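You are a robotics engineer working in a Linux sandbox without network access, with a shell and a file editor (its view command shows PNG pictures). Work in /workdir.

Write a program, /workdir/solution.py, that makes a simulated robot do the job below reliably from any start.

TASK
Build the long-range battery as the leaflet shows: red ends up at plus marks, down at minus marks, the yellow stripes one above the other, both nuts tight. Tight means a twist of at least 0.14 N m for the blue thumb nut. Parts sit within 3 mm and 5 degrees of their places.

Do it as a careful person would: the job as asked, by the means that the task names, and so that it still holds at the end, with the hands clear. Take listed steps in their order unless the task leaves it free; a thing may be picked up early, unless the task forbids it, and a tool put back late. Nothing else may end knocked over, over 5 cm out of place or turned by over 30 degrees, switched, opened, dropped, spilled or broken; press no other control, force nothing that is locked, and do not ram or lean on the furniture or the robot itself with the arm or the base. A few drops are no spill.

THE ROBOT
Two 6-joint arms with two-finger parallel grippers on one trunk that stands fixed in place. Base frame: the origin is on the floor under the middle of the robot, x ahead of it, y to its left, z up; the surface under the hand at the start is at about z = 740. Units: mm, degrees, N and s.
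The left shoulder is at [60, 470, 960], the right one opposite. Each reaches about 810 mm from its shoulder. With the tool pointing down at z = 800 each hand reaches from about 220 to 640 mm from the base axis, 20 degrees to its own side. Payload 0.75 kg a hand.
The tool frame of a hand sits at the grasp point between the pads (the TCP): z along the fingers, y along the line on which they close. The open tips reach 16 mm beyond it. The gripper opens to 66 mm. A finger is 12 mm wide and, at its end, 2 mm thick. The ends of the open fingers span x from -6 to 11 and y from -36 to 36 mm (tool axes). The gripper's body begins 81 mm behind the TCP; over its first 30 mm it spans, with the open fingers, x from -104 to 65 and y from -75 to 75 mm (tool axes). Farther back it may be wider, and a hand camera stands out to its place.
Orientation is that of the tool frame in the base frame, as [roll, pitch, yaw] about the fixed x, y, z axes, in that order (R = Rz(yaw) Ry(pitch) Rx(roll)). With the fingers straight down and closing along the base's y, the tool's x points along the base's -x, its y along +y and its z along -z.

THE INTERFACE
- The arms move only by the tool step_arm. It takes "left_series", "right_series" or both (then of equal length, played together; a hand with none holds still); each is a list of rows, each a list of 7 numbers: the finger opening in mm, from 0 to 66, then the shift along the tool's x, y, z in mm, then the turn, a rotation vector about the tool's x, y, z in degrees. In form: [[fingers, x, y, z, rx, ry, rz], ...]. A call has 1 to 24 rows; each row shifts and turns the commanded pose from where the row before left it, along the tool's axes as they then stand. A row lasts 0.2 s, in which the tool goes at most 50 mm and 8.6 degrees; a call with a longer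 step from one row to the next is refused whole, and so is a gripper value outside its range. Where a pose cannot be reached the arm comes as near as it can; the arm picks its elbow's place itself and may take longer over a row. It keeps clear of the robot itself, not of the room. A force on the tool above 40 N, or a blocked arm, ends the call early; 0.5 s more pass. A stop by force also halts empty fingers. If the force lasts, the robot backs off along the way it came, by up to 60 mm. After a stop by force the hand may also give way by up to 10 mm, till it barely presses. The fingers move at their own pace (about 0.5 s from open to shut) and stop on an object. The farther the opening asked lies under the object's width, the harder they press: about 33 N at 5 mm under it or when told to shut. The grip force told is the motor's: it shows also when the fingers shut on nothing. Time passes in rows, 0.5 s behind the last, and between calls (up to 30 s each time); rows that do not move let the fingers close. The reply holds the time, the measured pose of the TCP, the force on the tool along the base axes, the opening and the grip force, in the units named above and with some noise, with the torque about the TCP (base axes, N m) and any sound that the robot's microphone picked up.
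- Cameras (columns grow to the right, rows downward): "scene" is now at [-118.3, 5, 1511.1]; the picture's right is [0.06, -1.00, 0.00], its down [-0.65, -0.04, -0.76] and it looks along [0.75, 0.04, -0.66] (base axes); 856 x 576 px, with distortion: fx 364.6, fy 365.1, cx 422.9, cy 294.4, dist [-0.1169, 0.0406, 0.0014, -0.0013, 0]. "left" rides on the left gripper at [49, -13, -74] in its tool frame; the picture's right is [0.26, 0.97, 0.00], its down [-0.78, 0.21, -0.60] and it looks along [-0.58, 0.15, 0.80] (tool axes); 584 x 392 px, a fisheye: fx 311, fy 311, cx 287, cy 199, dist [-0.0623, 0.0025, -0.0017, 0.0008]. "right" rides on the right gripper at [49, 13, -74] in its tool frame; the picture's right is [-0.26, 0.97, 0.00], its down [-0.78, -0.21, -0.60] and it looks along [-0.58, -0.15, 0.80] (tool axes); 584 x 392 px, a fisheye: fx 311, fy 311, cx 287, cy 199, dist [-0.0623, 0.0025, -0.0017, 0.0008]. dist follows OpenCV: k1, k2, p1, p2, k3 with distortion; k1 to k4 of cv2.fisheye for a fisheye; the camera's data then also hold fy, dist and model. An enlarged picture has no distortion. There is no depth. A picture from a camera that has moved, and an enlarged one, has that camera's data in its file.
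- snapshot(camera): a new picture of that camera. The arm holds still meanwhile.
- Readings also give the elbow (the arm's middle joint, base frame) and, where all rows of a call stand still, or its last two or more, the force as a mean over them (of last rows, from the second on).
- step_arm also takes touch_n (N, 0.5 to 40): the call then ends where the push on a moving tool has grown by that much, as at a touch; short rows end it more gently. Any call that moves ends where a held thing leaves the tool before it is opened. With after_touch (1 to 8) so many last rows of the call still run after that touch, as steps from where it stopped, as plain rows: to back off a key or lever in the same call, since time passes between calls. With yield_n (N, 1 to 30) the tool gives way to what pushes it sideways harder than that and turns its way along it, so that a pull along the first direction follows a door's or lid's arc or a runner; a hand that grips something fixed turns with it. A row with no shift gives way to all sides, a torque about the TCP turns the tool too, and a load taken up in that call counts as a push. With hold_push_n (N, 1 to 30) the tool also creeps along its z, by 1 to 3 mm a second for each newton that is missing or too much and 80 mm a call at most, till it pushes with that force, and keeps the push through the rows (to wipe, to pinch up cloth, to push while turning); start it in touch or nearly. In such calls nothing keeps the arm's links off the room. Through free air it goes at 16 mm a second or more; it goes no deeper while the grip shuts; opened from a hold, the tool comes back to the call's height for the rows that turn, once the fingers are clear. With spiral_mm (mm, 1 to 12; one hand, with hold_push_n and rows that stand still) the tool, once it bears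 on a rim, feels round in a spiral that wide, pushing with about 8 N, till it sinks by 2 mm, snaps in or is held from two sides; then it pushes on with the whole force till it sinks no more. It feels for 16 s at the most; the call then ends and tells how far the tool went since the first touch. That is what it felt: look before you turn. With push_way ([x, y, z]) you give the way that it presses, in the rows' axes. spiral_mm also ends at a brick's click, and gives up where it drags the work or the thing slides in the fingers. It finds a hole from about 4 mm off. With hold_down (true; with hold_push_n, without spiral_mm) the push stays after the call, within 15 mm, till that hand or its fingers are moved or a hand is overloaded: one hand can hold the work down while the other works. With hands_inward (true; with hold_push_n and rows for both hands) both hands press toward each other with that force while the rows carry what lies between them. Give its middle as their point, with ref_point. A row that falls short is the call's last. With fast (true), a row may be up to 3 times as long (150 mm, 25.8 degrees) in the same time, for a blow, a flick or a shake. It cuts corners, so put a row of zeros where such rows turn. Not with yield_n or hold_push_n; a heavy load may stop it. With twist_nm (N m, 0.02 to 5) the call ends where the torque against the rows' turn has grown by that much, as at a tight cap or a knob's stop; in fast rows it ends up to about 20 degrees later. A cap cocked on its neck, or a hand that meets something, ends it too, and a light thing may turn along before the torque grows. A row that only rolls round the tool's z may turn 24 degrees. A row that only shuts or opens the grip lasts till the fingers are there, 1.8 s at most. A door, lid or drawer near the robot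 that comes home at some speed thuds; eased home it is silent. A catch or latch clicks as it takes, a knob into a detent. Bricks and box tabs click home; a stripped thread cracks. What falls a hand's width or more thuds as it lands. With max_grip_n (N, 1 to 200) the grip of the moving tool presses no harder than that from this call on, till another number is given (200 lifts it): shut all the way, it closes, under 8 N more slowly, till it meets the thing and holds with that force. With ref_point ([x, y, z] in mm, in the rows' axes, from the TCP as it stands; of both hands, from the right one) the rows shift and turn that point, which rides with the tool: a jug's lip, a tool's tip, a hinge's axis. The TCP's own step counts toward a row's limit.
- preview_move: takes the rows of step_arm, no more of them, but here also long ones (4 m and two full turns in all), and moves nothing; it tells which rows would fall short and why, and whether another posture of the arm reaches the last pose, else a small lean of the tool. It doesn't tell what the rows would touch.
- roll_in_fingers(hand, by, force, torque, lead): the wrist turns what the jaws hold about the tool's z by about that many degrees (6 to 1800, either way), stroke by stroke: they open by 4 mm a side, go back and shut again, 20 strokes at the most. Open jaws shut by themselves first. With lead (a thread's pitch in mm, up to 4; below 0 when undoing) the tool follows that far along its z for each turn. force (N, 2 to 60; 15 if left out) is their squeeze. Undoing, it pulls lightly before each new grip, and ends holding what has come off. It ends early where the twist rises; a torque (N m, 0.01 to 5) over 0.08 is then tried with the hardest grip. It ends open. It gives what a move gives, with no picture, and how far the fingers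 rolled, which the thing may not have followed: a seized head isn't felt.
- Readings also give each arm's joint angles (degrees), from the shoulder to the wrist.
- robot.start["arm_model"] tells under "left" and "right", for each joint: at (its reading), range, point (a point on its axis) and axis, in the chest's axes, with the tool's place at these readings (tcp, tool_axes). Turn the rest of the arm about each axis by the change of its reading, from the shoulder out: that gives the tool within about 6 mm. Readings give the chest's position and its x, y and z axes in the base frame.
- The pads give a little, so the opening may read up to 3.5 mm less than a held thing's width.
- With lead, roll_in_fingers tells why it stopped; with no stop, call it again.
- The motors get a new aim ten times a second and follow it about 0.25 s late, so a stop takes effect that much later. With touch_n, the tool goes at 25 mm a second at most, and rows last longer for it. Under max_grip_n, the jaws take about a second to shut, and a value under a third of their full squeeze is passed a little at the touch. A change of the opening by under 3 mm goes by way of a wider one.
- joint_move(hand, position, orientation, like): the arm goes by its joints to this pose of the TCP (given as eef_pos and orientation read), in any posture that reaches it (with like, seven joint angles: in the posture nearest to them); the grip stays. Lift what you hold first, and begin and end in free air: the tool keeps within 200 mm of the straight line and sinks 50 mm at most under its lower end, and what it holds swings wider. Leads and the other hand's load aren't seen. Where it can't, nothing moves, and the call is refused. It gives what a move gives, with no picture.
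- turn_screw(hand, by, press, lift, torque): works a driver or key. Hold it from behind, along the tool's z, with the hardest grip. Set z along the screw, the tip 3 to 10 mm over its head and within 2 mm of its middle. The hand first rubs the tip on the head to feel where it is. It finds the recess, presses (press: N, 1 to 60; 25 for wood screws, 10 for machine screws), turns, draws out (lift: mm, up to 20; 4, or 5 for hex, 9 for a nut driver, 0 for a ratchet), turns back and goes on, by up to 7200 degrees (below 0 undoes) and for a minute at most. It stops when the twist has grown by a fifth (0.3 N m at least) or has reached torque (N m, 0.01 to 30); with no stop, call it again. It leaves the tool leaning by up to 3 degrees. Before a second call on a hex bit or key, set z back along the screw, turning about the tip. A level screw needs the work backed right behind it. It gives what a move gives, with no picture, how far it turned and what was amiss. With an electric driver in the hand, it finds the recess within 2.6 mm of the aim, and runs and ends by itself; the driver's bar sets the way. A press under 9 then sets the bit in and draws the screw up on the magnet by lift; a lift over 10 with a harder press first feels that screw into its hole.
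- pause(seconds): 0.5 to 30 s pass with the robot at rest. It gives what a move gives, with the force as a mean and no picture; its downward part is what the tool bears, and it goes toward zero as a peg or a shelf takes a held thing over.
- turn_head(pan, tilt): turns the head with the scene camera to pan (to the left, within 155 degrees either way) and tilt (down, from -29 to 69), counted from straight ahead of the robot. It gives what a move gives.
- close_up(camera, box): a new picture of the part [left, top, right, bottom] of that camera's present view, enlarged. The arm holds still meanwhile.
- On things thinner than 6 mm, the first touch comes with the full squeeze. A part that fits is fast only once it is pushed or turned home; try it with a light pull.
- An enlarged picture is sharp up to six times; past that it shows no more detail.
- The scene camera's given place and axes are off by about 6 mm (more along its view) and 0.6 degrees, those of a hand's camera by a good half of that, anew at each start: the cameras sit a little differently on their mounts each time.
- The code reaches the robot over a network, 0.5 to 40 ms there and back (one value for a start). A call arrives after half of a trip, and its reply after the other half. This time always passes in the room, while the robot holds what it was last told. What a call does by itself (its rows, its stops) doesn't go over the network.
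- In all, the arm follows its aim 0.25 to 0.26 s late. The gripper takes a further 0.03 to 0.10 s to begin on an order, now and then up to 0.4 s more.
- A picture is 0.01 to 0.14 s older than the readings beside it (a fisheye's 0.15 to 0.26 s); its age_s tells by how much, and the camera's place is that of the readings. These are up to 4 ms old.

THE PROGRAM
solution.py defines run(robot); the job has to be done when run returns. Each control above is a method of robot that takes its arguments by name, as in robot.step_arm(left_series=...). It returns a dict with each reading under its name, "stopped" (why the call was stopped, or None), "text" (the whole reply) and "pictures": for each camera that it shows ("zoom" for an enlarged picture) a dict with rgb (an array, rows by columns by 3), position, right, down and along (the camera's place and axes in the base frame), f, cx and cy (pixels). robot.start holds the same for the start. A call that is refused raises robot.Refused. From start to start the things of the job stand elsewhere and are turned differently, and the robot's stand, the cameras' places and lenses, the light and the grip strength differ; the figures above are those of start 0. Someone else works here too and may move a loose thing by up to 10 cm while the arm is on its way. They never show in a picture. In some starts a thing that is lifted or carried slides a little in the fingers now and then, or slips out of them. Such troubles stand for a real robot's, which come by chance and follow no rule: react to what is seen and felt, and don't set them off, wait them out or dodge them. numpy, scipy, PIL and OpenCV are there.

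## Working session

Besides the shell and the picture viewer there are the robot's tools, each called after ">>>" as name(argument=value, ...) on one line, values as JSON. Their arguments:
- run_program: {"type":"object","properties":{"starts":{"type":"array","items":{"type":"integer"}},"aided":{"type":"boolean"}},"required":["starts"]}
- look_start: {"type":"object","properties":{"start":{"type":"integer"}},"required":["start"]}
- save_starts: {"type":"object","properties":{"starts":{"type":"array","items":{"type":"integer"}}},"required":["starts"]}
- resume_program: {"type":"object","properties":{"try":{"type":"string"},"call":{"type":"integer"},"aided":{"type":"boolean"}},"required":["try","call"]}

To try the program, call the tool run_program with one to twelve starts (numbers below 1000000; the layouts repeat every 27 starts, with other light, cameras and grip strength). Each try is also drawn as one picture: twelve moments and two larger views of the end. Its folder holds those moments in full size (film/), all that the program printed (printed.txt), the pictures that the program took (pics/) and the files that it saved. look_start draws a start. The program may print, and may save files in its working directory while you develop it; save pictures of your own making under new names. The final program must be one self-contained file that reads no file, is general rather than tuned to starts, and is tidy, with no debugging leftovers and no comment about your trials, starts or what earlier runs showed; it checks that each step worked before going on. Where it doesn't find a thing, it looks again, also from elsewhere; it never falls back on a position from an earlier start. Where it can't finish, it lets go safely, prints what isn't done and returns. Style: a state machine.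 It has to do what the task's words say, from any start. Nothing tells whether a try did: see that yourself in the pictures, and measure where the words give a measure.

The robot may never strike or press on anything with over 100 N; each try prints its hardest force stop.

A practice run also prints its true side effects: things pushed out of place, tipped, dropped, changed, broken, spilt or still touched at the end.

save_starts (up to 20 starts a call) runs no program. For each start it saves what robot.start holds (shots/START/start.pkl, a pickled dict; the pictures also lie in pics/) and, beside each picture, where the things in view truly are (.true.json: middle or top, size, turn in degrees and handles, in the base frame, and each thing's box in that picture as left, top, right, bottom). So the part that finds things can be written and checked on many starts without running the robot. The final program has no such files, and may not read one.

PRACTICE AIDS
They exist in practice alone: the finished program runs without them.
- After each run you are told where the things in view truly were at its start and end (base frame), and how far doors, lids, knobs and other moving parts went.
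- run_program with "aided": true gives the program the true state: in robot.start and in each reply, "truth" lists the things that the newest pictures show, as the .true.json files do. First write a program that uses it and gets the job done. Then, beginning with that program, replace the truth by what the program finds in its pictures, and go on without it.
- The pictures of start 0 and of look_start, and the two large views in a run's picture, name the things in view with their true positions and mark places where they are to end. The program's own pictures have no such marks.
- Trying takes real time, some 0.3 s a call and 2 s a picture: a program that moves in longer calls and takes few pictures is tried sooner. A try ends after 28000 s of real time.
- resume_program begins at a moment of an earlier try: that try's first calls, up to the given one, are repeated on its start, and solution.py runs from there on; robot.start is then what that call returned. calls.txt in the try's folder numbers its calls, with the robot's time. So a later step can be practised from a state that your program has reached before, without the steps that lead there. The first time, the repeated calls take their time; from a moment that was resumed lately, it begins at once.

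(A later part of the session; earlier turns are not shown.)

```bash
cd /workdir; grep -l roll_in runs/*/calls.txt; grep -l twist_nm runs/*/solution.py | tr '\n' ' '; echo; cat x2.py; echo ----; cat x3.py; echo; for r in 031 032; do echo $r; grep -E "j6" runs/${r}_start3/dev.txt | cut -c1-170 | head -60; done
```

```text
runs/015_start5/calls.txt
runs/016_start5/calls.txt
runs/018_start5/solution.py runs/019_start5/solution.py runs/024_start6/solution.py runs/025_start6/solution.py runs/026_start6/solution.py runs/027_start6/solution.py runs/028_start6/solution.py runs/029_start6/solution.py runs/030_start0/solution.py runs/030_start1/solution.py runs/030_start3/solution.py runs/030_start5/solution.py runs/031_start3/solution.py runs/032_start3/solution.py runs/033_start3/solution.py runs/034_start3/solution.py runs/035_start3/solution.py runs/036_start1/solution.py runs/036_start2/solution.py runs/036_start3/solution.py runs/036_start4/solution.py runs/037_start1/solution.py runs/037_start2/solution.py runs/037_start3/solution.py runs/037_start4/solution.py runs/038_start2/solution.py runs/039_start2/solution.py runs/040_start10/solution.py runs/040_start7/solution.py runs/040_start8/solution.py runs/040_start9/solution.py 
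def _truth(job,tag):
    a=job.arm; mz=a.read('moment')[2]; F=a.read('wrist_force')
    r=job.link.call('close_up',camera=job.arm.side,box=[230,200,390,240])
    th=r['truth']; th=th['things'] if isinstance(th,dict) and 'things' in th else th
    if isinstance(th,dict): th=[t for v in th.values() for t in (v['things'] if isinstance(v,dict) else v)]
    h=[t for t in th if t['name']=='cell holder'][0]; l=[t for t in th if t['name']=='contact lid'][0]
    ns=sorted([t for t in th if t['name']=='blue thumb nut'],key=lambda t:t['centre'][1])
    if not hasattr(job,'h0'): job.h0=h; _p(ns)
    _p(tag,f"j6 {a.joints[5]:.0f} err {a.command[5]-a.joints[5]:.2f} Mz",mz,'F',F,'g',a.read('grip_width'),f"z {a.tool[2,3]:.1f} H",h['centre'][:2],h['yaw'],'lid t',l['tilt'],'rel',[round(wrap(n['yaw']-h['yaw']),1) for n in ns])
    return h['yaw']
def _look(self):
    axis=self.screwing[0][1].pose
    self.arm.grip(34); self.arm.spin(-STROKE_END)
    self.sight_holder(10,guesses=[self.frame @ axis @ level(0, 0, 0, -yaw) @ inv(axis) for yaw in (-20,-10,10,20,30,40,50,60,70,80,90)])
def _tighten(self):
    global NUT_GRIP_HEIGHT
    a=self.arm
    _truth(self,'begin')
    for rep in range(2):
        self.regrip(); _truth(self,'slow start')
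        for k in range(10):
            a.spin(a.command[5]+8,4.5); _truth(self,'fw')
    for step in (14,23):
        self.regrip(); _truth(self,f'start {step}')
        for k in range(2):
            a.spin(a.command[5]+step*3-1,step); _truth(self,'fw')
        _look(self)
    self.regrip(); _truth(self,'start fast')
    for k in range(2):
        a.spin(a.command[5]+50,51,fast=True); _truth(self,'fw')
    _look(self)
    NUT_GRIP_HEIGHT=83
    self.regrip(); _truth(self,'start deep')
    for k in range(4):
        a.spin(a.command[5]+20,7); _truth(self,'fw')
    _look(self)
    self.regrip(); _truth(self,'start undo')
    a.grip(34); a.spin(-20); a.grip(0)
    for k in range(22):
        a.spin(a.command[5]-6,4.5); _truth(self,'back')
    for k in range(30):
        a.spin(a.command[5]+6,4.5); _truth(self,'fw')
    _look(self)
    self.regrip(); _truth(self,'start roll')
    r=self.link.call('roll_in_fingers',hand=a.side,by=90,force=60,torque=0.4,lead=0.8); _p(r['text'][:600]); _truth(self,'rolled')
    return None
Job.tighten=_tighten
Job.recover=lambda s:None
----
def _truth(job,tag):
    a=job.arm; mz=a.read('moment')[2]; F=a.read('wrist_force')
    r=job.link.call('close_up',camera=job.arm.side,box=[230,200,390,240])
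    th=r['truth']; th=th['things'] if isinstance(th,dict) and 'things' in th else th
    if isinstance(th,dict): th=[t for v in th.values() for t in (v['things'] if isinstance(v,dict) else v)]
    h=[t for t in th if t['name']=='cell holder'][0]; l=[t for t in th if t['name']=='contact lid'][0]
    ns=sorted([t for t in th if t['name']=='blue thumb nut'],key=lambda t:t['centre'][1])
    if not hasattr(job,'h0'): job.h0=h; _p(ns)
    _p(tag,f"j6 {a.joints[5]:.0f} err {a.command[5]-a.joints[5]:.2f} Mz",mz,'F',F,'g',a.read('grip_width'),f"z {a.tool[2,3]:.1f} H",h['centre'][:2],h['yaw'],'lid t',l['tilt'],'rel',[round(wrap(n['yaw']-h['yaw']),1) for n in ns])
    return h['yaw']
def _look(self):
    axis=self.screwing[0][1].pose
    self.arm.grip(34); self.arm.spin(-STROKE_END)
    self.sight_holder(10,guesses=[self.frame @ axis @ level(0, 0, 0, -yaw) @ inv(axis) for yaw in (-20,-10,10,20,30,40,50,60,70,80,90)])
def _strokes(self,n,tag):
    a=self.arm
    for rep in range(n):
        self.regrip()
        a.spin(a.command[5]+94,24); _truth(self,tag)
        _look(self)
def _tighten(self):
    global NUT_GRIP_HEIGHT,FIRM_GRIP
    a=self.arm; A,B=self.screwing[0][1],self.screwing[1][1]
    _truth(self,'begin')
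    _strokes(self,4,'A')
    self.leave_nut(); self.reach_nut()
    _strokes(self,4,'B')
    self.screwing.append((self.tighten,A)); self.leave_nut(); self.reach_nut()
    _strokes(self,2,'A')
    NUT_GRIP_HEIGHT=83
    _strokes(self,2,'A deep')
    self.regrip(); _truth(self,'start undo')
    a.grip(34); a.spin(-50); a.grip(0)
    for k in range(18):
        a.spin(a.command[5]-6,4.5); _truth(self,'back')
    for k in range(24):
        a.spin(a.command[5]+6,4.5); _truth(self,'fw')
    _look(self)
    self.regrip(); _truth(self,'start roll')
    r=self.link.call('roll_in_fingers',hand=a.side,by=90,force=60,torque=0.4,lead=0.8); _p(r['text'][:900]); _truth(self,'rolled')
    return None
Job.tighten=_tighten
Job.recover=lambda s:None

031
#2 t1044 begin j6 -158 err -0.38 Mz -0.02 F [1.8, 1.3, 1.3] g 34.5 z 841.1 H [291.0, 26.0] -95.0 lid t 0 rel [41.0, 72.0]
#8 t1049 slow start j6 -160 err -0.16 Mz 0.02 F [0.4, -0.7, 0.7] g 17.7 z 840.8 H [291.0, 26.0] -95.0 lid t 0 rel [41.0, 72.0]
#10 t1050 fw j6 -153 err 0.56 Mz 0.16 F [-1.2, 0.3, -0.8] g 17.7 z 840.7 H [291.0, 26.0] -95.0 lid t 0 rel [34.0, 72.0]
#12 t1050 fw j6 -145 err 0.62 Mz 0.17 F [0.9, 3.4, 1.8] g 17.7 z 840.6 H [291.0, 26.0] -95.0 lid t 0 rel [26.0, 72.0]
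#14 t1051 fw j6 -137 err 0.82 Mz 0.19 F [0.1, 1.1, 0.0] g 17.7 z 840.5 H [291.0, 26.0] -95.0 lid t 0 rel [18.0, 72.0]
#16 t1052 fw j6 -129 err 0.75 Mz 0.21 F [-0.5, 1.1, 0.5] g 17.7 z 840.5 H [291.0, 25.0] -95.0 lid t 0 rel [10.0, 72.0]
#18 t1053 fw j6 -121 err 0.81 Mz 0.21 F [-0.1, 1.8, -0.2] g 17.7 z 840.5 H [291.0, 25.0] -95.0 lid t 0 rel [3.0, 72.0]
#20 t1054 fw j6 -113 err 0.79 Mz 0.13 F [1.6, 3.5, 0.0] g 17.7 z 840.7 H [291.0, 24.0] -95.0 lid t 0 rel [-5.0, 71.0]
#22 t1055 fw j6 -105 err 0.57 Mz 0.16 F [-2.1, -1.4, -0.2] g 17.7 z 840.7 H [292.0, 24.0] -96.0 lid t 0 rel [-12.0, 72.0]
#24 t1056 fw j6 -97 err 0.59 Mz 0.11 F [-3.0, -4.1, 0.0] g 17.7 z 840.7 H [292.0, 23.0] -97.0 lid t 0 rel [-19.0, 72.0]
#26 t1057 fw j6 -89 err 0.91 Mz 0.18 F [0.1, 1.9, 0.2] g 17.7 z 840.7 H [292.0, 23.0] -97.0 lid t 0 rel [-27.0, 72.0]
#28 t1058 fw j6 -81 err 0.91 Mz 0.23 F [1.0, 1.5, 0.0] g 17.7 z 840.9 H [292.0, 23.0] -97.0 lid t 0 rel [-34.0, 72.0]
#55 t1081 slow start j6 -160 err -0.39 Mz 0.05 F [1.1, 2.3, 0.4] g 17.7 z 840.7 H [292.0, 23.0] -97.0 lid t 0 rel [-34.0, 72.0]
#57 t1082 fw j6 -153 err 0.56 Mz 0.18 F [0.4, 0.4, 0.0] g 17.7 z 840.8 H [291.0, 22.0] -97.0 lid t 0 rel [-35.0, 72.0]
#59 t1083 fw j6 -145 err 0.52 Mz 0.2 F [0.9, 1.1, -0.4] g 17.5 z 840.8 H [291.0, 22.0] -97.0 lid t 0 rel [-39.0, 72.0]
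#61 t1084 fw j6 -137 err 0.50 Mz 0.15 F [1.6, 4.4, 1.1] g 17.5 z 840.9 H [291.0, 22.0] -97.0 lid t 0 rel [-42.0, 72.0]
#63 t1084 fw j6 -129 err 0.72 Mz 0.17 F [-0.2, 0.7, 0.5] g 17.5 z 841.0 H [291.0, 22.0] -98.0 lid t 0 rel [-43.0, 72.0]
#65 t1085 fw j6 -121 err 0.56 Mz 0.18 F [-0.2, 2.5, -0.4] g 17.7 z 841.1 H [291.0, 22.0] -98.0 lid t 0 rel [-45.0, 72.0]
#67 t1086 fw j6 -113 err 1.13 Mz 0.22 F [-0.6, 1.5, 0.5] g 17.7 z 841.1 H [291.0, 22.0] -98.0 lid t 0 rel [-51.0, 72.0]
#69 t1087 fw j6 -105 err 0.79 Mz 0.26 F [-0.4, 1.5, 0.6] g 17.7 z 841.3 H [292.0, 21.0] -99.0 lid t 0 rel [-57.0, 72.0]
#71 t1088 fw j6 -97 err 0.90 Mz 0.27 F [0.5, 2.2, 0.2] g 17.7 z 841.3 H [292.0, 21.0] -99.0 lid t 0 rel [-61.0, 72.0]
#73 t1089 fw j6 -89 err 0.81 Mz 0.13 F [0.3, 1.9, 0.1] g 17.7 z 841.5 H [292.0, 20.0] -101.0 lid t 0 rel [-60.0, 73.0]
#75 t1090 fw j6 -81 err 0.64 Mz 0.16 F [0.1, 0.5, -0.2] g 17.7 z 841.4 H [292.0, 20.0] -101.0 lid t 0 rel [-60.0, 73.0]
#87 t1101 start 14 j6 -160 err -0.30 Mz -0.11 F [-0.9, 1.3, 0.2] g 17.5 z 840.4 H [292.0, 19.0] -100.0 lid t 0 rel [-61.0, 72.0]
#89 t1102 fw j6 -120 err 0.93 Mz 0.18 F [0.6, 4.8, 0.4] g 17.7 z 840.6 H [291.0, 19.0] -101.0 lid t 0 rel [-70.0, 72.0]
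#91 t1103 fw j6 -79 err 0.80 Mz 0.2 F [1.7, 4.0, -0.4] g 17.7 z 840.8 H [297.0, 15.0] -109.0 lid t 0 rel [-71.0, 72.0]
#101 t1112 start 23 j6 -160 err -0.42 Mz -0.08 F [2.4, 6.2, -0.7] g 17.7 z 840.8 H [297.0, 15.0] -109.0 lid t 0 rel [-71.0, 72.0]
#103 t1113 fw j6 -93 err 0.87 Mz 0.18 F [2.4, 6.7, 0.7] g 17.7 z 841.2 H [299.0, 12.0] -112.0 lid t 0 rel [-78.0, 72.0]
#105 t1114 fw j6 -25 err 1.04 Mz 0.18 F [2.0, 6.7, -0.1] g 17.5 z 841.4 H [309.0, 4.0] -131.0 lid t 0 rel [-78.0, 72.0]
#115 t1125 start fast j6 -160 err -0.09 Mz -0.03 F [1.9, 3.0, 0.2] g 17.2 z 842.4 H [310.0, 4.0] -131.0 lid t 1 rel [-78.0, 72.0]
032
#2 t1044 begin j6 -158 err -0.38 Mz -0.02 F [1.8, 1.3, 1.3] g 34.5 z 841.1 H [291.0, 26.0] -95.0 lid t 0 rel [41.0, 72.0]
#9 t1050 A j6 -67 err 1.02 Mz 0.19 F [-2.7, -1.5, -0.8] g 17.7 z 840.6 H [292.0, 22.0] -98.0 lid t 0 rel [-46.0, 72.0]
#30 t1070 A j6 -67 err 0.92 Mz 0.23 F [2.9, 5.9, 0.1] g 17.7 z 839.5 H [307.0, 17.0] -119.0 lid t 0 rel [-69.0, 72.0]
#41 t1081 A j6 -67 err 1.21 Mz 0.14 F [4.4, 8.9, 0.2] g 17.7 z 840.5 H [311.0, 12.0] -126.0 lid t 0 rel [-74.0, 72.0]
#52 t1092 A j6 -67 err 0.67 Mz 0.12 F [3.1, 6.7, -0.4] g 17.7 z 840.5 H [321.0, 1.0] -142.0 lid t 0 rel [-79.0, 72.0]
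#77 t1131 B j6 -67 err 0.98 Mz 0.14 F [-4.1, 4.8, 0.3] g 17.7 z 843.0 H [321.0, 2.0] -140.0 lid t 0 rel [-79.0, 71.0]
#98 t1151 B j6 -67 err 0.88 Mz 0.15 F [2.7, -3.0, -0.4] g 17.7 z 841.4 H [320.0, 4.0] -139.0 lid t 0 rel [-79.0, 72.0]
#109 t1163 B j6 -66 err 0.38 Mz 0.14 F [6.5, -8.5, 0.4] g 17.7 z 840.8 H [320.0, 6.0] -138.0 lid t 0 rel [-79.0, 72.0]
#120 t1174 B j6 -67 err 0.94 Mz 0.16 F [4.8, -3.0, 0.1] g 17.7 z 841.5 H [319.0, 8.0] -136.0 lid t 0 rel [-79.0, 71.0]
#145 t1215 A j6 -67 err 1.24 Mz 0.19 F [-0.2, -0.2, 0.1] g 17.7 z 843.0 H [322.0, 1.0] -143.0 lid t 0 rel [-84.0, 71.0]
```

```bash
cd /workdir; for r in 015 016 017 018 019; do echo == $r; cut -c1-330 runs/${r}_start5/printed.txt | head -70; done | head -230
```

```text
== 015
 see nut 0.81 [297.53  69.73 738.93] yaw 0.0 axis [-0.01 -0.01]
   aim [3.2 4.  1.6 1.1 0.5] [0.61 0.96] [0.72 0.81]
[ 0.65 -1.2   0.3 ]
 # 12 t 349.9 [297.39  70.12 757.36] F [-1.3, 2.2, 4.1] M [0.08, 0.1, 0.0] g 17.4 31.6 e [-0.    0.6  -0.01  0.11 -0.14 -0.02] 
 see heldnut 0.55 [296.55  72.67 885.89] yaw -0.05 axis [-0.78  0.19]
[[-0.51  0.86  0.02  0.54]
 [ 0.86  0.51 -0.01  0.21]
 [-0.02  0.01 -1.   19.75]
 [ 0.    0.    0.    1.  ]]
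 see built 0.14 [394.45 121.13 735.65] yaw 8.38 axis [-0.41  0.1 ]
[(np.str_('plug'), np.float64(0.0)), (np.str_('plate'), np.float64(0.1)), (np.str_('label'), np.float64(0.15)), (np.str_('hole'), np.float64(0.0)), (np.str_('block'), np.float64(0.27)), (np.str_('stud'), np.float64(0.0))]
 see built 0.14 [394.11 119.65 735.97] yaw 8.52 axis [-0.41  0.06]
   aim [0.5] [0.61 0.96] [0.72 0.81]
rel [-1.26  1.45] [ 1.66 -2.47 98.61]
STATE 20
dip 86 11.216789135225099 [-1.48  1.42] [ 3.69 -2.91 96.87]
 # 21 t 360.4 [444.58 133.36 852.95] F [-5.3, 4.4, 11.2] M [0.03, 0.04, 0.01] g 17.4 32.4 e [-0.06  1.76  0.32  0.08 -0.01 -0.16] 
dip 84 13.112670891330595 [-1.41  1.34] [ 4.57 -4.24 96.75]
 # 22 t 362.0 [445.68 132.15 852.84] F [-2.7, 2.6, 14.4] M [0.09, 0.18, 0.04] g 17.4 31.9 e [ 0.02  1.75  0.72  0.09 -0.44 -0.07] 
dip 82 14.637609400641168 [-1.73  1.6 ] [ 6.46 -6.17 96.26]
 # 23 t 363.5 [447.71 130.6  852.37] F [-5.1, 3.2, 15.5] M [0.05, 0.2, 0.01] g 17.4 32.2 e [ 0.01  2.1   0.38 -0.   -0.14 -0.11] 
dip 80 15.35884023099436 [-1.79  1.68] [ 8.44 -8.8  94.96]
 # 24 t 365.1 [450.05 128.32 851.09] F [-4.8, 4.4, 15.2] M [-0.04, 0.03, 0.01] g 17.4 31.5 e [ 0.01  1.84  1.    0.01 -0.35 -0.11] 
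STATE 25
t: 418.2
left_eef_pos: [443.0, 132.8, 837.9]
left_orientation: [-175.5, 0.8, -24.6]
left_wrist_force: [-3.0, 2.5, 1.0]
left_mean force: [-3.24, 2.78, 0.33]
left_moment: [-0.1, -0.01, 0.01]
left_grip_width: 4.1
left_finger_force: 16.8
left_joint angles: [42.9, 40.4, 0.0, 71.7, -4.3, 70.1, -160.3]
left_elbow: [236.0, 307.2, 1150.2]
right_eef_pos: [294.6, -486.6, 963.1]
right_orientation: [-176.2, -1
['stopped', 'text', 't', 'left_eef_pos', 'left_orientation', 'left_wrist_force', 'left_mean force', 'left_moment', 'left_grip_width', 'left_finger_force', 'left_joint angles', 'left_elbow', 'right_eef_pos', 'right_orientation', 'right_wrist_force', 'right_mean force', 'right_moment', 'right_grip_width', 'right_finger_force', 'ri
[ 1.77 -0.98] [ 0.02 -5.39 82.95]
 # 26 t 418.2 [441.11 130.7  839.  ] F [-3.0, 2.5, 1.0] M [-0.1, -0.01, 0.01] g 4.1 16.8 e [   0.63    0.94    0.16   -0.43   -0.97 -158.24] the grip shut on nothing
[{'name': 'blue thumb nut', 'centre': [573.0, 177.0, 749.0], 'size': [19.0, 19.0, 14.0], 'yaw': -5.0, 'tilt': 90, 'foot_top_z': [736.0, 762.0]}, {'name': 'blue thumb nut', 'centre': [514.0, -199.0, 747.0], 'size': [19.0, 19.0, 14.0], 'yaw': 101.0, 'tilt': 0, 'foot_top_z': [740.0, 754.0]}] [{'name': 'cell holder', 'centre': [396.
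t: 461.0
left_eef_pos: [447.7, 130.2, 842.3]
left_orientation: [175.4, -1.3, 146.6]
left_wrist_force: [3.0, -2.1, 2.4]
left_mean force: [2.43, -1.97, 1.0]
left_moment: [0.02, 0.07, -0.01]
left_grip_width: 0.0
left_finger_force: 25.2
left_joint angles: [42.9, 41.0, 0.0, 69.7, -4.6, 71.5, 10.9]
left_elbow: [237.0, 305.1, 1147.2]
right_eef_pos: [294.8, -486.4, 963.0]
right_orientation: [-176.2, -1.4,
['stopped', 'text', 't', 'left_eef_pos', 'left_orientation', 'left_wrist_force', 'left_mean force', 'left_moment', 'left_grip_width', 'left_finger_force', 'left_joint angles', 'left_elbow', 'right_eef_pos', 'right_orientation', 'right_wrist_force', 'right_mean force', 'right_moment', 'right_grip_width', 'right_finger_force', 'ri
[-1.01 -0.66] [ 3.74 -7.69 87.28]
 # 28 t 461.0 [445.79 128.1  843.36] F [3.0, -2.1, 2.4] M [0.02, 0.07, -0.01] g 0.0 25.2 e [ 0.6   0.33  2.2  -0.72 -2.26 12.92] the grip shut on nothing
[{'name': 'blue thumb nut', 'centre': [573.0, 177.0, 749.0], 'size': [19.0, 19.0, 14.0], 'yaw': -5.0, 'tilt': 90, 'foot_top_z': [736.0, 762.0]}, {'name': 'blue thumb nut', 'centre': [514.0, -199.0, 747.0], 'size': [19.0, 19.0, 14.0], 'yaw': 101.0, 'tilt': 0, 'foot_top_z': [740.0, 754.0]}] [{'name': 'cell holder', 'centre': [397.
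t: 463.1
left_eef_pos: [447.7, 130.2, 842.3]
left_orientation: [175.4, -1.3, 146.6]
left_wrist_force: [2.1, -2.1, 2.0]
left_mean force: [2.34, -1.81, 1.94]
left_moment: [0.02, 0.01, 0.0]
left_grip_width: 0.0
left_finger_force: 25.5
left_joint angles: [42.9, 41.0, 0.0, 69.7, -4.6, 71.4, 10.9]
left_elbow: [237.0, 305.1, 1147.2]
right_eef_pos: [294.8, -486.4, 963.0]
right_orientation: [-176.2, -1.4, 
['stopped', 'text', 't', 'left_eef_pos', 'left_orientation', 'left_wrist_force', 'left_mean force', 'left_moment', 'left_grip_width', 'left_finger_force', 'left_joint angles', 'left_elbow', 'right_eef_pos', 'right_orientation', 'right_wrist_force', 'right_mean force', 'right_moment', 'right_grip_width', 'right_finger_force', 'ri
[-1.01 -0.66] [ 3.74 -7.69 87.28]
== 016
 see nut 0.88 [298.26  70.51 738.32] yaw 0.0 axis [-0.03 -0.02]
   aim [0.7 2.1 2.6 1.4 0.8 2.4 0.7 1.5 2.5 0.4] [0.61 0.66] [0.64 0.72]
[ 0.91 -0.79  0.14]
 # 17 t 357.0 [298.92  70.93 757.06] F [-1.1, 1.0, 2.7] M [0.06, 0.11, 0.0] g 17.4 32.5 e [-0.05  0.65 -0.02  0.1  -0.21 -0.26] 
 see heldnut 0.72 [298.33  71.71 887.3 ] yaw -0.11 axis [ 0.44 -1.19]
[[-1.   -0.08 -0.    0.02]
 [-0.08  1.   -0.01  0.48]
 [ 0.   -0.01 -1.   19.07]
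 [ 0.    0.    0.    1.  ]]
 see built 0.9 [396.46 114.14 738.87] yaw 8.81 axis [ 0.01 -0.05]
[(np.str_('body'), np.float64(0.93)), (np.str_('plug'), np.float64(0.78)), (np.str_('plate'), np.float64(0.86)), (np.str_('label'), np.float64(0.9)), (np.str_('stud'), np.float64(0.71)), (np.str_('block'), np.float64(0.96)), (np.str_('hole'), np.float64(0.23))]
 see built 0.82 [396.35 113.92 738.96] yaw 8.78 axis [ 0.02 -0.01]
   aim [0.3] [0.61 0.66] [0.64 0.72]
rel [-1.15  0.22] [ 1.37 -1.76 96.11]
STATE 25
dip 86 -0.359150343757733 [-0.52 -0.94] [ 0.5   1.22 85.65]
 # 26 t 367.9 [443.47 131.09 843.68] F [-5.0, 4.9, 1.5] M [-0.04, -0.06, -0.06] g 17.4 32.0 e [-0.03  0.58  0.1  -0.18 -0.06  0.1 ] 
dip 84 0.5433520108184666 [-0.52 -0.94] [ 0.33  0.75 84.55]
 # 27 t 369.5 [443.38 130.59 842.58] F [-2.6, 2.9, 0.4] M [-0.08, -0.01, -0.03] g 17.4 31.8 e [ 0.05  0.72  0.03 -0.18  0.04  0.15] 
dip 82 1.5338140551244805 [-0.47 -1.02] [ 0.52  1.45 83.54]
 # 28 t 371.0 [443.48 131.29 841.57] F [-4.1, 4.9, 2.8] M [-0.09, 0.09, -0.05] g 17.4 32.0 e [-0.06  0.89 -0.08 -0.19  0.09  0.1 ] 
dip 80 3.5338140551244805 [-0.47 -1.02] [ 0.52  1.45 83.54]
 # 29 t 372.6 [443.48 131.29 841.57] F [-1.5, 2.6, 5.3] M [-0.12, 0.14, -0.06] g 17.4 32.5 e [ 0.    1.07  0.   -0.19  0.09  0.1 ] 
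STATE 30
the grip shut on nothing 150.0 2 width: 30.3 | right_finger_force: 0.0 | right_joint angles: [-0.8, -19.4, 0.0, 129.0, -4.0, 71.7, -0.7] | right_elbow: [16.9, -469.1, 1263.1] | chest position: [-0.0, -0.1, 960.0] | chest axes: [[1.0, 0.0, 0.0], [0.0, 1.0, 0.0], [0.0, 0.0, 1.0]] | head pan, tilt: [6.8, 54.3] | fingers rolled: 150
[-0.76 -2.13] [12.78 11.93 77.86]
 # 31 t 424.9 [453.94 143.41 835.88] F [-0.4, 0.5, 1.0] M [0.05, 0.07, 0.0] g 0.0 9.7 e [ -1.16  -0.48   1.69  -1.91  -1.64 -84.02] the grip shut on nothing
[([442.0, 130.0, 831.0], -152.0, 0), ([514.0, -199.0, 747.0], 101.0, 0), ([394.0, 114.0, 784.0], 8.0, 0), ([394.0, 114.0, 826.0], 8.0, 1)]
== 017
start 1 373.7 j6 1.4 e [ 0.02  1.04  0.04 -0.19  0.08  0.11] Mz -0.04 g 17.4 [ 0.14  0.93 83.44] [([442.0, 133.0, 832.0], 105.0, 0), ([395.0, 116.0, 784.0], 10.0, 0)] 
turn 2 374.6 j6 39.1 e [ 0.06  0.94  0.2  -0.11 -0.14  0.84] Mz 0.06 g 17.4 [-0.48  0.62 83.34] [([442.0, 133.0, 831.0], 68.0, 0), ([395.0, 116.0, 784.0], 10.0, 0)] 
turn 3 375.6 j6 79.3 e [ 0.06  0.82  0.38 -0.04 -0.45  0.61] Mz 0.07 g 17.4 [-0.94  0.8  83.14] [([442.0, 133.0, 831.0], 28.0, 0), ([395.0, 116.0, 784.0], 10.0, 0)] 
turn 4 376.6 j6 119.5 e [ 0.06  0.71  0.58 -0.19 -0.71  0.47] Mz 0.04 g 17.4 [-0.62  1.23 83.09] [([443.0, 133.0, 831.0], -12.0, 0), ([396.0, 117.0, 784.0], 9.0, 0)] 
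turn 5 377.6 j6 159.4 e [-0.    0.75  0.49 -0.26 -0.7   0.52] Mz 0.1 g 17.4 [-0.19  2.   83.07] [([444.0, 133.0, 831.0], -52.0, 0), ([396.0, 117.0, 784.0], 8.0, 0)] 
open 6 378.7 j6 159.8 e [ 0.    0.53  0.52 -0.16 -0.21  0.12] Mz 0.08 g 28.5 [ 0.41  0.63 81.13] [([443.0, 133.0, 831.0], -52.0, 0), ([396.0, 117.0, 784.0], 8.0, 0)] 
back 7 382.4 j6 -159.6 e [-0.01  0.32  0.4  -0.17 -0.13 -0.43] Mz -0.03 g 28.5 [-0.05  1.36 78.71] [([443.0, 133.0, 831.0], -52.0, 0), ([396.0, 117.0, 784.0], 8.0, 0)] 
shut 8 383.8 j6 -159.9 e [-0.07  0.29  0.39 -0.15 -0.11 -0.19] Mz 0.04 g 17.4 [ 0.31  1.71 78.41] [([443.0, 132.0, 831.0], -52.0, 0), ([396.0, 116.0, 784.0], 8.0, 0)] 
turn 10 386.1 j6 -120.5 e [ 0.01  0.44  0.4  -0.15 -0.43  0.41] Mz 0.08 g 17.4 [ 0.5  1.3 78. ] [([443.0, 132.0, 831.0], -91.0, 0), ([396.0, 116.0, 784.0], 8.0, 0)] 
turn 11 387.4 j6 -80.2 e [ 0.01  0.46  0.37 -0.16 -0.35  0.09] Mz 0.05 g 17.4 [ 0.6   1.18 78.  ] [([443.0, 132.0, 831.0], -131.0, 0), ([396.0, 116.0, 784.0], 8.0, 0)] 
turn 12 388.8 j6 -40.7 e [-0.03  0.44  0.38 -0.04 -0.36  0.62] Mz 0.09 g 17.4 [ 0.59  1.14 77.92] [([443.0, 132.0, 831.0], -170.0, 0), ([396.0, 116.0, 784.0], 8.0, 0)] 
turn 13 390.1 j6 -0.8 e [-0.01  0.45  0.35 -0.1  -0.27  0.68] Mz 0.12 g 17.4 [ 0.7   1.04 77.82] [([443.0, 132.0, 831.0], 150.0, 0), ([396.0, 116.0, 784.0], 8.0, 0)] 
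turn 14 391.6 j6 39.6 e [-0.    0.43  0.35 -0.02 -0.21  0.3 ] Mz 0.11 g 17.4 [ 0.55  0.73 77.64] [([443.0, 132.0, 831.0], 111.0, 0), ([396.0, 116.0, 784.0], 8.0, 0)] 
turn 15 392.9 j6 79.4 e [-0.    0.38  0.43  0.01 -0.33  0.49] Mz 0.07 g 17.4 [ 0.43  0.75 77.53] [([444.0, 132.0, 831.0], 71.0, 0), ([396.0, 116.0, 784.0], 8.0, 0)] 
turn 16 394.3 j6 119.4 e [ 0.05  0.37  0.4  -0.06 -0.38  0.57] Mz 0.04 g 17.4 [ 0.01  0.85 77.41] [([444.0, 132.0, 831.0], 31.0, 0), ([396.0, 116.0, 784.0], 8.0, 0)] 
turn 17 395.6 j6 159.5 e [ 0.05  0.41  0.33 -0.1  -0.33  0.46] Mz 0.09 g 17.4 [ 0.05  1.05 77.41] [([444.0, 132.0, 830.0], -9.0, 0), ([396.0, 116.0, 784.0], 8.0, 0)] 
open 18 397.0 j6 159.9 e [-0.13  0.41  0.43  0.08 -0.33  0.02] Mz 0.05 g 27.4 [ 1.12  1.22 77.85] [([444.0, 132.0, 830.0], -9.0, 0), ([396.0, 116.0, 784.0], 8.0, 0)] 
back 19 400.7 j6 -159.2 e [ 0.49  0.39  0.52  0.1  -0.16 -0.89] Mz -0.05 g 27.8 [-2.48 -3.22 78.08] [([444.0, 132.0, 831.0], 4.0, 0), ([397.0, 116.0, 784.0], 8.0, 0)] 
shut 20 402.1 j6 -159.7 e [ 0.15  0.36  0.53  0.05 -0.04 -0.41] Mz -0.04 g 17.0 [ 0.28 -1.52 77.88] [([442.0, 132.0, 831.0], 2.0, 0), ([395.0, 116.0, 784.0], 9.0, 0)] 
turn 22 404.4 j6 -120.8 e [ 0.03  0.53  0.29 -0.05 -0.34  0.73] Mz 0.15 g 17.0 [ 0.44 -1.49 77.74] [([444.0, 133.0, 830.0], -36.0, 0), ([396.0, 118.0, 784.0], 6.0, 0)] 
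turn 23 405.7 j6 -80.8 e [-0.01  0.52  0.28 -0.21 -0.44  0.72] Mz 0.13 g 17.0 [ 0.86 -0.58 77.6 ] [([446.0, 133.0, 830.0], -77.0, 0), ([398.0, 121.0, 784.0], 4.0, 0)] 
turn 24 407.1 j6 -40.5 e [-0.21  0.51  0.31 -0.03 -0.38  0.39] Mz 0.14 g 17.0 [ 1.98 -0.11 77.64] [([448.0, 131.0, 830.0], -117.0, 0), ([399.0, 121.0, 784.0], 2.0, 0)] 
turn 25 408.4 j6 -0.8 e [-0.32  0.5   0.38 -0.2  -0.55  0.72] Mz 0.14 g 17.0 [ 3.07  1.1  77.9 ] [([448.0, 131.0, 830.0], -156.0, 0), ([400.0, 120.0, 784.0], 2.0, 0)] 
turn 26 409.8 j6 39.5 e [-0.45  0.47  0.39 -0.41 -0.31  0.41] Mz 0.11 g 17.0 [ 5.08  1.64 77.68] [([448.0, 131.0, 830.0], 163.0, 0), ([400.0, 120.0, 784.0], 2.0, 0)] 
turn 27 411.2 j6 79.3 e [-0.52  0.49  0.38 -0.55  0.05  0.6 ] Mz 0.1 g 17.0 [ 6.8   1.37 77.78] [([448.0, 131.0, 830.0], 123.0, 0), ([399.0, 120.0, 784.0], 2.0, 0)] 
turn 28 412.5 j6 119.7 e [-0.55  0.39  0.52 -0.32  0.16  0.22] Mz 0.06 g 17.0 [ 6.97  0.24 77.54] [([447.0, 131.0, 830.0], 83.0, 0), ([398.0, 121.0, 784.0], 2.0, 0)] 
turn 29 413.9 j6 159.6 e [-0.41  0.41  0.44 -0.34  0.28  0.28] Mz 0.05 g 17.0 [ 6.15 -0.54 77.35] [([446.0, 132.0, 830.0], 43.0, 0), ([398.0, 121.0, 784.0], 2.0, 0)] 
STATE 29
open 30 415.2 j6 159.8 e [-0.44  0.34  0.64 -0.09 -0.18  0.13] Mz 0.04 g 28.1 [ 5.13 -0.32 77.66] [([446.0, 132.0, 830.0], 43.0, 0), ([398.0, 121.0, 784.0], 2.0, 0)] 
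back 31 419.0 j6 -159.3 e [ 0.32  0.35  0.67 -0.08 -0.06 -0.75] Mz -0.1 g 28.5 [ 0.2  -5.25 77.89] [([446.0, 134.0, 830.0], 69.0, 0), ([397.0, 122.0, 784.0], 3.0, 0)] 
shut 32 420.3 j6 -160.0 e [ 0.06  0.5   0.44 -0.22  0.13 -0.06] Mz -0.05 g 15.9 [ 2.29 -3.32 78.17] [([442.0, 134.0, 830.0], 66.0, 0), ([394.0, 121.0, 784.0], 4.0, 0)] 
turn 34 422.6 j6 -120.5 e [ 0.01  0.61  0.09 -0.04 -0.08  0.47] Mz 0.07 g 15.9 [ 1.38 -3.41 77.78] [([446.0, 135.0, 830.0], 26.0, 0), ([397.0, 125.0, 784.0], 0.0, 0)] 
turn 35 424.0 j6 -80.4 e [-0.24  0.49  0.32 -0.19 -0.47  0.33] Mz 0.17 g 15.9 [ 3.28 -1.29 77.83] [([452.0, 135.0, 830.0], -14.0, 0), ([402.0, 132.0, 784.0], -6.0, 0)] 
turn 36 425.4 j6 -40.4 e [-0.5   0.41  0.49 -0.16 -0.4   0.3 ] Mz 0.14 g 15.9 [ 5.69 -0.58 77.95] [([456.0, 132.0, 830.0], -53.0, 0), ([406.0, 133.0, 784.0], -12.0, 0)] 
turn 37 426.9 j6 -0.5 e [-0.77  0.43  0.45 -0.32 -0.36  0.39] Mz 0.15 g 15.9 [ 7.96  1.34 77.91] [([456.0, 129.0, 830.0], -93.0, 0), ([406.0, 132.0, 784.0], -13.0, 0)] 
turn 38 428.2 j6 39.3 e [-0.37  0.44  0.42 -0.24  0.11  0.59] Mz 0.21 g 15.9 [ 5.97 -2.38 77.78] [([451.0, 123.0, 830.0], -133.0, 0), ([401.0, 129.0, 784.0], -17.0, 0)] 
turn 39 429.5 j6 79.2 e [-0.35  0.36  0.56 -0.28  0.1   0.71] Mz 0.14 g 15.9 [ 6.33 -2.83 77.77] [([446.0, 123.0, 829.0], -173.0, 0), ([397.0, 130.0, 784.0], -18.0, 0)] 
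turn 40 431.0 j6 119.4 e [-0.39  0.42  0.48 -0.32  0.5   0.54] Mz 0.12 g 15.5 [ 7.48 -3.45 77.9 ] [([444.0, 126.0, 829.0], 147.0, 0), ([395.0, 132.0, 784.0], -17.0, 0)] 
turn 41 432.3 j6 159.5 e [-0.29  0.35  0.5  -0.19 -0.03  0.39] Mz 0.07 g 15.5 [ 5.15 -2.75 77.37] [([442.0, 131.0, 829.0], 107.0, 0), ([392.0, 136.0, 784.0], -15.0, 0)] 
open 42 433.5 j6 159.7 e [-0.29  0.4   0.36  0.    0.15  0.23] Mz 0.07 g 27.8 [ 4.59 -3.14 77.12] [([442.0, 131.0, 829.0], 107.0, 0), ([392.0, 136.0, 784.0], -15.0, 0)] 
back 43 437.2 j6 -159.4 e [ 0.03  0.48  0.48 -0.36  0.19 -0.69] Mz -0.07 g 28.1 [ 3.97 -5.   78.47] [([449.0, 140.0, 830.0], -87.0, 0), ([399.0, 142.0, 784.0], -13.0, 0)] 
shut 44 438.6 j6 -159.6 e [-0.26  0.36  0.68 -0.26 -0.27 -0.43] Mz -0.1 g 0.0 [ 5.21 -2.84 78.35] [([441.0, 144.0, 830.0], -82.0, 0), ([391.0, 145.0, 784.0], -11.0, 0)] 
turn 46 440.9 j6 -120.6 e [0.08 0.36 0.44 0.22 0.09 0.55] Mz 0.06 g 0.0 [ 5.24 -6.69 77.3 ] [([441.0, 144.0, 830.0], -82.0, 0), ([391.0, 145.0, 784.0], -11.0, 0)] 
turn 47 442.2 j6 -80.4 e [ 0.27  0.4   0.36 -0.02  0.15  0.31] Mz 0.04 g 0.0 [ 4.46 -7.21 77.35] [([441.0, 144.0, 830.0], -82.0, 0), ([391.0, 145.0, 784.0], -11.0, 0)] 
turn 48 443.6 j6 -40.5 e [ 0.27  0.36  0.43  0.06 -0.08  0.44] Mz 0.08 g 0.0 [ 3.93 -6.92 77.35] [([441.0, 144.0, 830.0], -82.0, 0), ([391.0, 145.0, 784.0], -11.0, 0)] 
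turn 49 444.9 j6 -0.6 e [ 0.71  0.4   0.35  0.33 -0.07  0.5 ] Mz 0.08 g 0.0 [-0.14 -9.81 77.31] [([441.0, 144.0, 830.0], -79.0, 0), ([391.0, 145.0, 784.0], -11.0, 0)] 
turn 50 446.2 j6 39.6 e [ 0.72  0.35  0.5   0.17 -0.4   0.36] Mz 0.07 g 0.0 [-0.1  -9.14 77.55] [([441.0, 144.0, 830.0], -79.0, 0), ([391.0, 145.0, 784.0], -11.0, 0)] 
turn 51 447.6 j6 79.6 e [ 0.78  0.32  0.5   0.38 -0.12  0.34] Mz 0.1 g 0.0 [ -0.49 -10.69  77.32] [([441.0, 144.0, 830.0], -77.0, 0), ([391.0, 145.0, 784.0], -11.0, 0)] 
turn 52 448.9 j6 119.7 e [0.65 0.35 0.35 0.11 0.26 0.24] Mz 0.06 g 0.0 [ 1.6  -9.84 76.79] [([441.0, 144.0, 830.0], -76.0, 0), ([391.0, 145.0, 784.0], -11.0, 0)] 
turn 53 450.3 j6 159.4 e [ 0.6   0.35  0.32 -0.06  0.08  0.48] Mz 0.06 g 0.0 [ 1.85 -8.49 76.63] [([441.0, 144.0, 830.0], -76.0, 0), ([391.0, 145.0, 784.0], -11.0, 0)] 
open 54 451.6 j6 159.9 e [1.08 0.53 0.55 0.58 0.12 0.03] Mz 0.1 g 27.4 [ -2.13 -14.11  79.41] [([442.0, 150.0, 831.0], -73.0, 4), ([392.0, 148.0, 786.0], -11.0, 4)] 
back 55 455.5 j6 -159.6 e [-0.53  0.21  0.74 -0.32 -0.39 -0.46] Mz -0.05 g 27.8 [10.7  -1.56 77.46] [([433.0, 158.0, 829.0], -147.0, 0), ([384.0, 151.0, 784.0], -2.0, 0)] 
shut 56 456.8 j6 -159.7 e [-0.21  0.23  0.7   0.02 -0.39 -0.34] Mz -0.03 g 0.0 [ 7.4  -4.09 77.43] [([434.0, 158.0, 829.0], -147.0, 0), ([384.0, 151.0, 784.0], -2.0, 0)] 
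turn 58 459.1 j6 -120.6 e [ 0.03  0.09  0.61 -0.04 -0.42  0.48] Mz 0.04 g 0.0 [ 8.51 -5.54 74.82] [([434.0, 158.0, 829.0], -147.0, 0), ([384.0, 151.0, 784.0], -2.0, 0)] 
turn 59 460.5 j6 -80.4 e [ 0.01  0.1   0.59  0.04 -0.32  0.31] Mz 0.03 g 0.0 [ 8.6  -5.79 74.74] [([434.0, 158.0, 829.0], -147.0, 0), ([384.0, 151.0, 784.0], -2.0, 0)] 
turn 60 461.8 j6 -40.4 e [ 0.02  0.07  0.59  0.06 -0.02  0.28] Mz 0.01 g 0.0 [ 9.15 -6.72 74.48] [([433.0, 158.0, 829.0], -147.0, 0), ([384.0, 151.0, 784.0], -2.0, 0)] 
turn 61 463.1 j6 -0.5 e [ 0.    0.11  0.45 -0.1  -0.3   0.42] Mz 0.04 g 0.0 [ 8.61 -4.92 74.21] [([433.0, 158.0, 829.0], -147.0, 0), ([384.0, 151.0, 784.0], -2.0, 0)] 
turn 62 464.5 j6 39.5 e [ 0.01  0.11  0.42 -0.01 -0.03  0.42] Mz 0.03 g 0.0 [ 8.85 -5.82 74.05] [([433.0, 158.0, 829.0], -147.0, 0), ([384.0, 151.0, 784.0], -2.0, 0)] 
turn 63 465.9 j6 79.4 e [ 0.    0.12  0.43 -0.15 -0.16  0.54] Mz 0.05 g 0.0 [ 9.04 -5.08 74.11] [([433.0, 158.0, 829.0], -147.0, 0), ([384.0, 151.0, 784.0], -2.0, 0)] 
turn 64 467.2 j6 119.4 e [-0.01  0.13  0.33 -0.18  0.19  0.49] Mz 0.05 g 0.0 [ 9.66 -5.61 73.73] [([433.0, 158.0, 829.0], -147.0, 0), ([384.0, 151.0, 784.0], -2.0, 0)] 
turn 65 468.6 j6 159.6 e [-0.02  0.06  0.43 -0.02 -0.06  0.33] Mz 0.05 g 0.0 [ 8.99 -5.42 73.64] [([433.0, 158.0, 829.0], -147.0, 0), ([384.0, 151.0, 784.0], -2.0, 0)] 
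open 66 469.9 j6 159.7 e [ 0.01  0.07  0.41 -0.17  0.02  0.21] Mz 0.07 g 28.1 [ 9.33 -5.44 73.62] [([433.0, 158.0, 829.0], -147.0, 0), ([384.0, 151.0, 784.0], -2.0, 0)] 
back 67 473.6 j6 -159.6 e [-0.28  0.08  0.48 -0.02 -0.33 -0.5 ] Mz -0.05 g 28.1 [10.38 -3.39 74.02] [([423.0, 145.0, 829.0], 174.0, 0), ([374.0, 143.0, 784.0], -8.0, 0)] 
shut 68 475.0 j6 -160.0 e [-0.27  0.11  0.43 -0.04 -0.11 -0.08] Mz -0.02 g 0.0 [10.77 -3.87 74.03] [([423.0, 145.0, 829.0], 174.0, 0), ([374.0, 143.0, 784.0], -8.0, 0)] 
turn 70 477.4 j6 -120.5 e [ 0.02  0.32  0.34 -0.02 -0.66  0.39] Mz 0.06 g 0.0 [ 9.89 -3.15 72.19] [([423.0, 145.0, 829.0], 174.0, 0), ([374.0, 143.0, 784.0], -8.0, 0)] 
turn 71 478.7 j6 -80.7 e [ 0.02  0.33  0.28 -0.06 -0.08  0.59] Mz 0.05 g 0.0 [11.18 -4.52 72.03] [([423.0, 145.0, 829.0], 174.0, 0), ([374.0, 143.0, 784.0], -8.0, 0)] 
turn 72 480.1 j6 -40.5 e [-0.01  0.38  0.19  0.03 -0.2   0.39] Mz 0.05 g 0.0 [10.6  -3.93 72.03] [([423.0, 145.0, 829.0], 174.0, 0), ([374.0, 143.0, 784.0], -8.0, 0)] 
turn 73 481.4 j6 -0.7 e [ 0.01  0.33  0.24 -0.1  -0.16  0.66] Mz 0.07 g 0.0 [11.03 -3.96 71.81] [([423.0, 145.0, 829.0], 174.0, 0), ([374.0, 143.0, 784.0], -8.0, 0)] 
turn 74 482.9 j6 39.6 e [ 0.02  0.33  0.28  0.03 -0.37  0.33] Mz 0.06 g 0.0 [10.26 -3.86 72.02] [([423.0, 145.0, 829.0], 174.0, 0), ([374.0, 143.0, 784.0], -8.0, 0)] 
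turn 75 484.2 j6 79.5 e [-0.    0.26  0.36 -0.05 -0.05  0.43] Mz 0.04 g 0.0 [11.58 -4.69 71.73] [([423.0, 145.0, 829.0], 174.0, 0), ([374.0, 143.0, 784.0], -8.0, 0)] 
== 018
start 1 373.7 j6 1.4 e [ 0.    0.98  0.15 -0.19  0.03  0.09] Mz -0.03 Fz 5.8 g 17.4 [ 0.43  0.77 86.02] [([442.0, 133.0, 832.0], 105.0), ([395.0, 116.0, 784.0], 10.0)]  
turn 2 375.8 j6 159.6 e [-0.07  0.72  0.5  -0.21 -0.53  0.34] Mz 0.11 Fz 7.6 g 17.4 [ 0.56  1.81 85.37] [([444.0, 133.0, 831.0], -52.0), ([397.0, 118.0, 784.0], 8.0)]  
back 5 381.3 j6 -159.2 e [-0.08 -0.48  0.67 -0.05 -0.53 -0.92] Mz -0.05 Fz -1.4 g 34.4 [ 1.15  0.01 84.96] [([444.0, 133.0, 831.0], -52.0), ([397.0, 118.0, 784.0], 7.0)]  
 see built 0.73 [397.5  113.75 739.02] yaw 12.07 axis [ 0.25 -0.1 ]
  off [ 0.18 -2.26 -0.93]
  corr [ 0.09 -0.26  0.34  0.    0.    0.  ]
 see built 0.84 [398.14 114.23 738.88] yaw 10.65 axis [0.11 0.01]
  off [-1.62 -0.4  -3.74]
  corr [ 0.21 -0.58  0.4   0.    0.    0.  ]
 see built 0.9 [397.73 114.18 739.11] yaw 11.64 axis [-0.13 -0.18]
  off [-1.02  0.85 -3.51]
  corr [ 0.23 -0.82  0.34  0.    0.    0.  ]
shut 18 391.0 j6 -159.9 e [ 0.24 -0.81  0.42 -0.08 -0.02 -0.2 ] Mz -0.09 Fz -0.9 g 17.4 [ 0.43 -0.17 86.46] [([444.0, 133.0, 831.0], -52.0), ([397.0, 118.0, 784.0], 7.0)]  
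turn 19 397.8 j6 159.4 e [ 0.07 -0.71  0.19  0.07 -0.11  0.53] Mz 0.09 Fz 0.0 g 17.4 [ 0.42  1.55 86.26] [([444.0, 135.0, 831.0], -10.0), ([397.0, 119.0, 784.0], 8.0)]  
back 22 403.2 j6 -159.6 e [ 0.08 -0.7   0.41  0.07 -0.26 -0.52] Mz -0.02 Fz -1.2 g 33.7 [ 0.73  0.97 87.37] [([444.0, 135.0, 830.0], -11.0), ([397.0, 119.0, 784.0], 8.0)]  
 see built 0.94 [400.32 112.69 738.98] yaw 14.22 axis [-0.3   0.19]
  off [-0.92  0.19  1.51]
shut 24 404.7 j6 -159.9 e [ 0.07 -0.68  0.37 -0.02 -0.24 -0.2 ] Mz 0.02 Fz 1.0 g 17.8 [-0.63  0.45 87.59] [([444.0, 135.0, 831.0], -10.0), ([397.0, 119.0, 784.0], 8.0)]  
turn 25 410.3 j6 159.4 e [ 0.07 -0.64  0.26 -0.11 -0.09  0.5 ] Mz 0.04 Fz 0.5 g 17.8 [-0.36  0.61 87.38] [([444.0, 135.0, 830.0], 30.0), ([397.0, 119.0, 784.0], 8.0)]  
back 28 415.7 j6 -159.3 e [ 0.24 -0.5   0.42  0.11 -0.36 -0.79] Mz -0.04 Fz -1.0 g 33.7 [-0.43 -0.07 89.22] [([445.0, 135.0, 830.0], 30.0), ([398.0, 119.0, 784.0], 8.0)]  
 see built 0.87 [399.31 114.25 738.94] yaw 12.26 axis [-0.33  0.42]
  off [-0.13 -0.52  3.3 ]
  corr [ 0.27 -0.52  0.26  0.    0.    0.  ]
 see built 0.81 [399.55 115.77 738.89] yaw 12.31 axis [-0.23 -0.01]
  off [ 1.06 -2.    3.48]
  corr [ 0.29 -0.36  0.47  0.    0.    0.  ]
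 see built 0.86 [399.57 115.03 738.78] yaw 12.06 axis [-0.29  0.07]
  off [0.79 0.48 3.04]
  corr [ 0.22 -0.06  0.36  0.    0.    0.  ]
shut 41 426.1 j6 -159.9 e [ 0.22  0.18  0.45 -0.04 -0.18 -0.17] Mz -0.03 Fz 2.6 g 17.8 [ 0.41 -0.25 88.65] [([445.0, 135.0, 830.0], 30.0), ([398.0, 120.0, 784.0], 8.0)]  
turn 42 434.5 j6 159.3 e [ 0.15  0.09  0.51 -0.   -0.27  0.61] Mz 0.07 Fz 0.6 g 17.8 [ 0.68  0.2  88.14] [([445.0, 135.0, 829.0], 71.0), ([398.0, 120.0, 784.0], 8.0)]  
back 45 439.9 j6 -159.6 e [ 0.13  0.1   0.39 -0.05 -0.02 -0.44] Mz -0.05 Fz 0.3 g 33.7 [ 1.14  0.21 87.64] [([445.0, 135.0, 829.0], 71.0), ([398.0, 120.0, 784.0], 8.0)]  
 see built 0.83 [399.44 114.47 739.29] yaw 12.64 axis [-0.11  0.51]
  off [ 1.07 -0.38  1.43]
shut 47 441.4 j6 -160.1 e [ 0.13  0.    0.53  0.03 -0.22  0.02] Mz -0.05 Fz -0.3 g 17.4 [ 0.7  -0.41 87.23] [([445.0, 135.0, 829.0], 71.0), ([398.0, 120.0, 784.0], 8.0)]  
STATE 47
turn 48 450.6 j6 159.4 e [ 0.11  0.02  0.38  0.03 -0.16  0.56] Mz 0.07 Fz -0.5 g 17.4 [ 0.5   0.16 86.63] [([445.0, 136.0, 828.0], 111.0), ([398.0, 120.0, 784.0], 8.0)]  
back 51 456.0 j6 -159.6 e [ 0.13 -0.05  0.5  -0.   -0.43 -0.51] Mz -0.03 Fz -1.0 g 33.7 [ 0.23  1.07 86.81] [([445.0, 136.0, 828.0], 111.0), ([398.0, 120.0, 784.0], 8.0)]  
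 see built 0.82 [400.32 114.88 739.13] yaw 12.46 axis [-0.29  0.79]
  off [-0.59  0.54  0.94]
shut 53 457.5 j6 -160.1 e [ 0.15 -0.04  0.47 -0.09 -0.41  0.04] Mz -0.06 Fz -0.8 g 17.4 [-0.56  0.66 86.92] [([445.0, 136.0, 828.0], 111.0), ([398.0, 120.0, 784.0], 8.0)]  
turn 54 464.6 j6 159.3 e [ 0.11 -0.07  0.33 -0.1  -0.29  0.66] Mz 0.09 Fz 2.9 g 17.4 [-0.44  1.28 86.02] [([446.0, 137.0, 828.0], 151.0), ([398.0, 122.0, 784.0], 8.0)]  
back 57 470.1 j6 -159.6 e [ 0.19 -0.09  0.4  -0.14 -0.03 -0.5 ] Mz -0.08 Fz 0.1 g 34.4 [ 0.7   0.39 86.03] [([446.0, 137.0, 828.0], 151.0), ([398.0, 122.0, 784.0], 8.0)]  
 see built 0.85 [401.94 115.25 738.8 ] yaw 12.35 axis [-0.42  0.86]
  off [-0.81  0.33  0.28]
shut 59 471.6 j6 -160.2 e [ 0.16 -0.11  0.47 -0.11 -0.12  0.16] Mz -0.04 Fz -0.1 g 17.4 [-0.7   0.4  86.38] [([446.0, 137.0, 828.0], 151.0), ([398.0, 122.0, 784.0], 8.0)]  
turn 60 477.5 j6 159.2 e [ 0.13 -0.1   0.28 -0.07  0.02  0.68] Mz 0.05 Fz 0.2 g 17.4 [-0.9   0.97 85.59] [([446.0, 138.0, 827.0], -168.0), ([398.0, 122.0, 784.0], 8.0)]  
back 63 483.0 j6 -159.7 e [ 0.18  0.08  0.42  0.05 -0.07 -0.43] Mz -0.05 Fz 1.0 g 34.4 [ 0.45 -0.25 87.62] [([446.0, 138.0, 827.0], -169.0), ([398.0, 122.0, 784.0], 8.0)]  
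 see built 0.85 [399.79 117.96 739.35] yaw 10.9 axis [-0.09  0.56]
  off [ 1.41 -1.52  1.2 ]
  corr [ 0.21 -0.12  0.63  0.    0.    0.  ]
 see built 0.87 [400.35 118.23 739.1 ] yaw 11.22 axis [-0.05  0.09]
  off [-1.4   2.54 -2.16]
  corr [ 0.17 -0.1   0.27  0.    0.    0.  ]
 see built 0.88 [399.19 118.89 739.33] yaw 10.98 axis [ 0.17 -0.03]
  off [ 1.28 -0.54  0.52]
shut 73 490.0 j6 -159.9 e [ 0.25 -0.21  0.54 -0.05  0.02 -0.19] Mz -0.04 Fz 0.6 g 17.4 [ 1.11 -1.74 86.14] [([446.0, 138.0, 827.0], -168.0), ([399.0, 122.0, 784.0], 8.0)]  
turn 74 497.6 j6 159.0 e [ 0.05 -0.18  0.33 -0.1   0.02  0.9 ] Mz 0.08 Fz 0.9 g 17.4 [ 2.    0.37 85.41] [([446.0, 139.0, 826.0], -127.0), ([399.0, 123.0, 784.0], 8.0)]  
```

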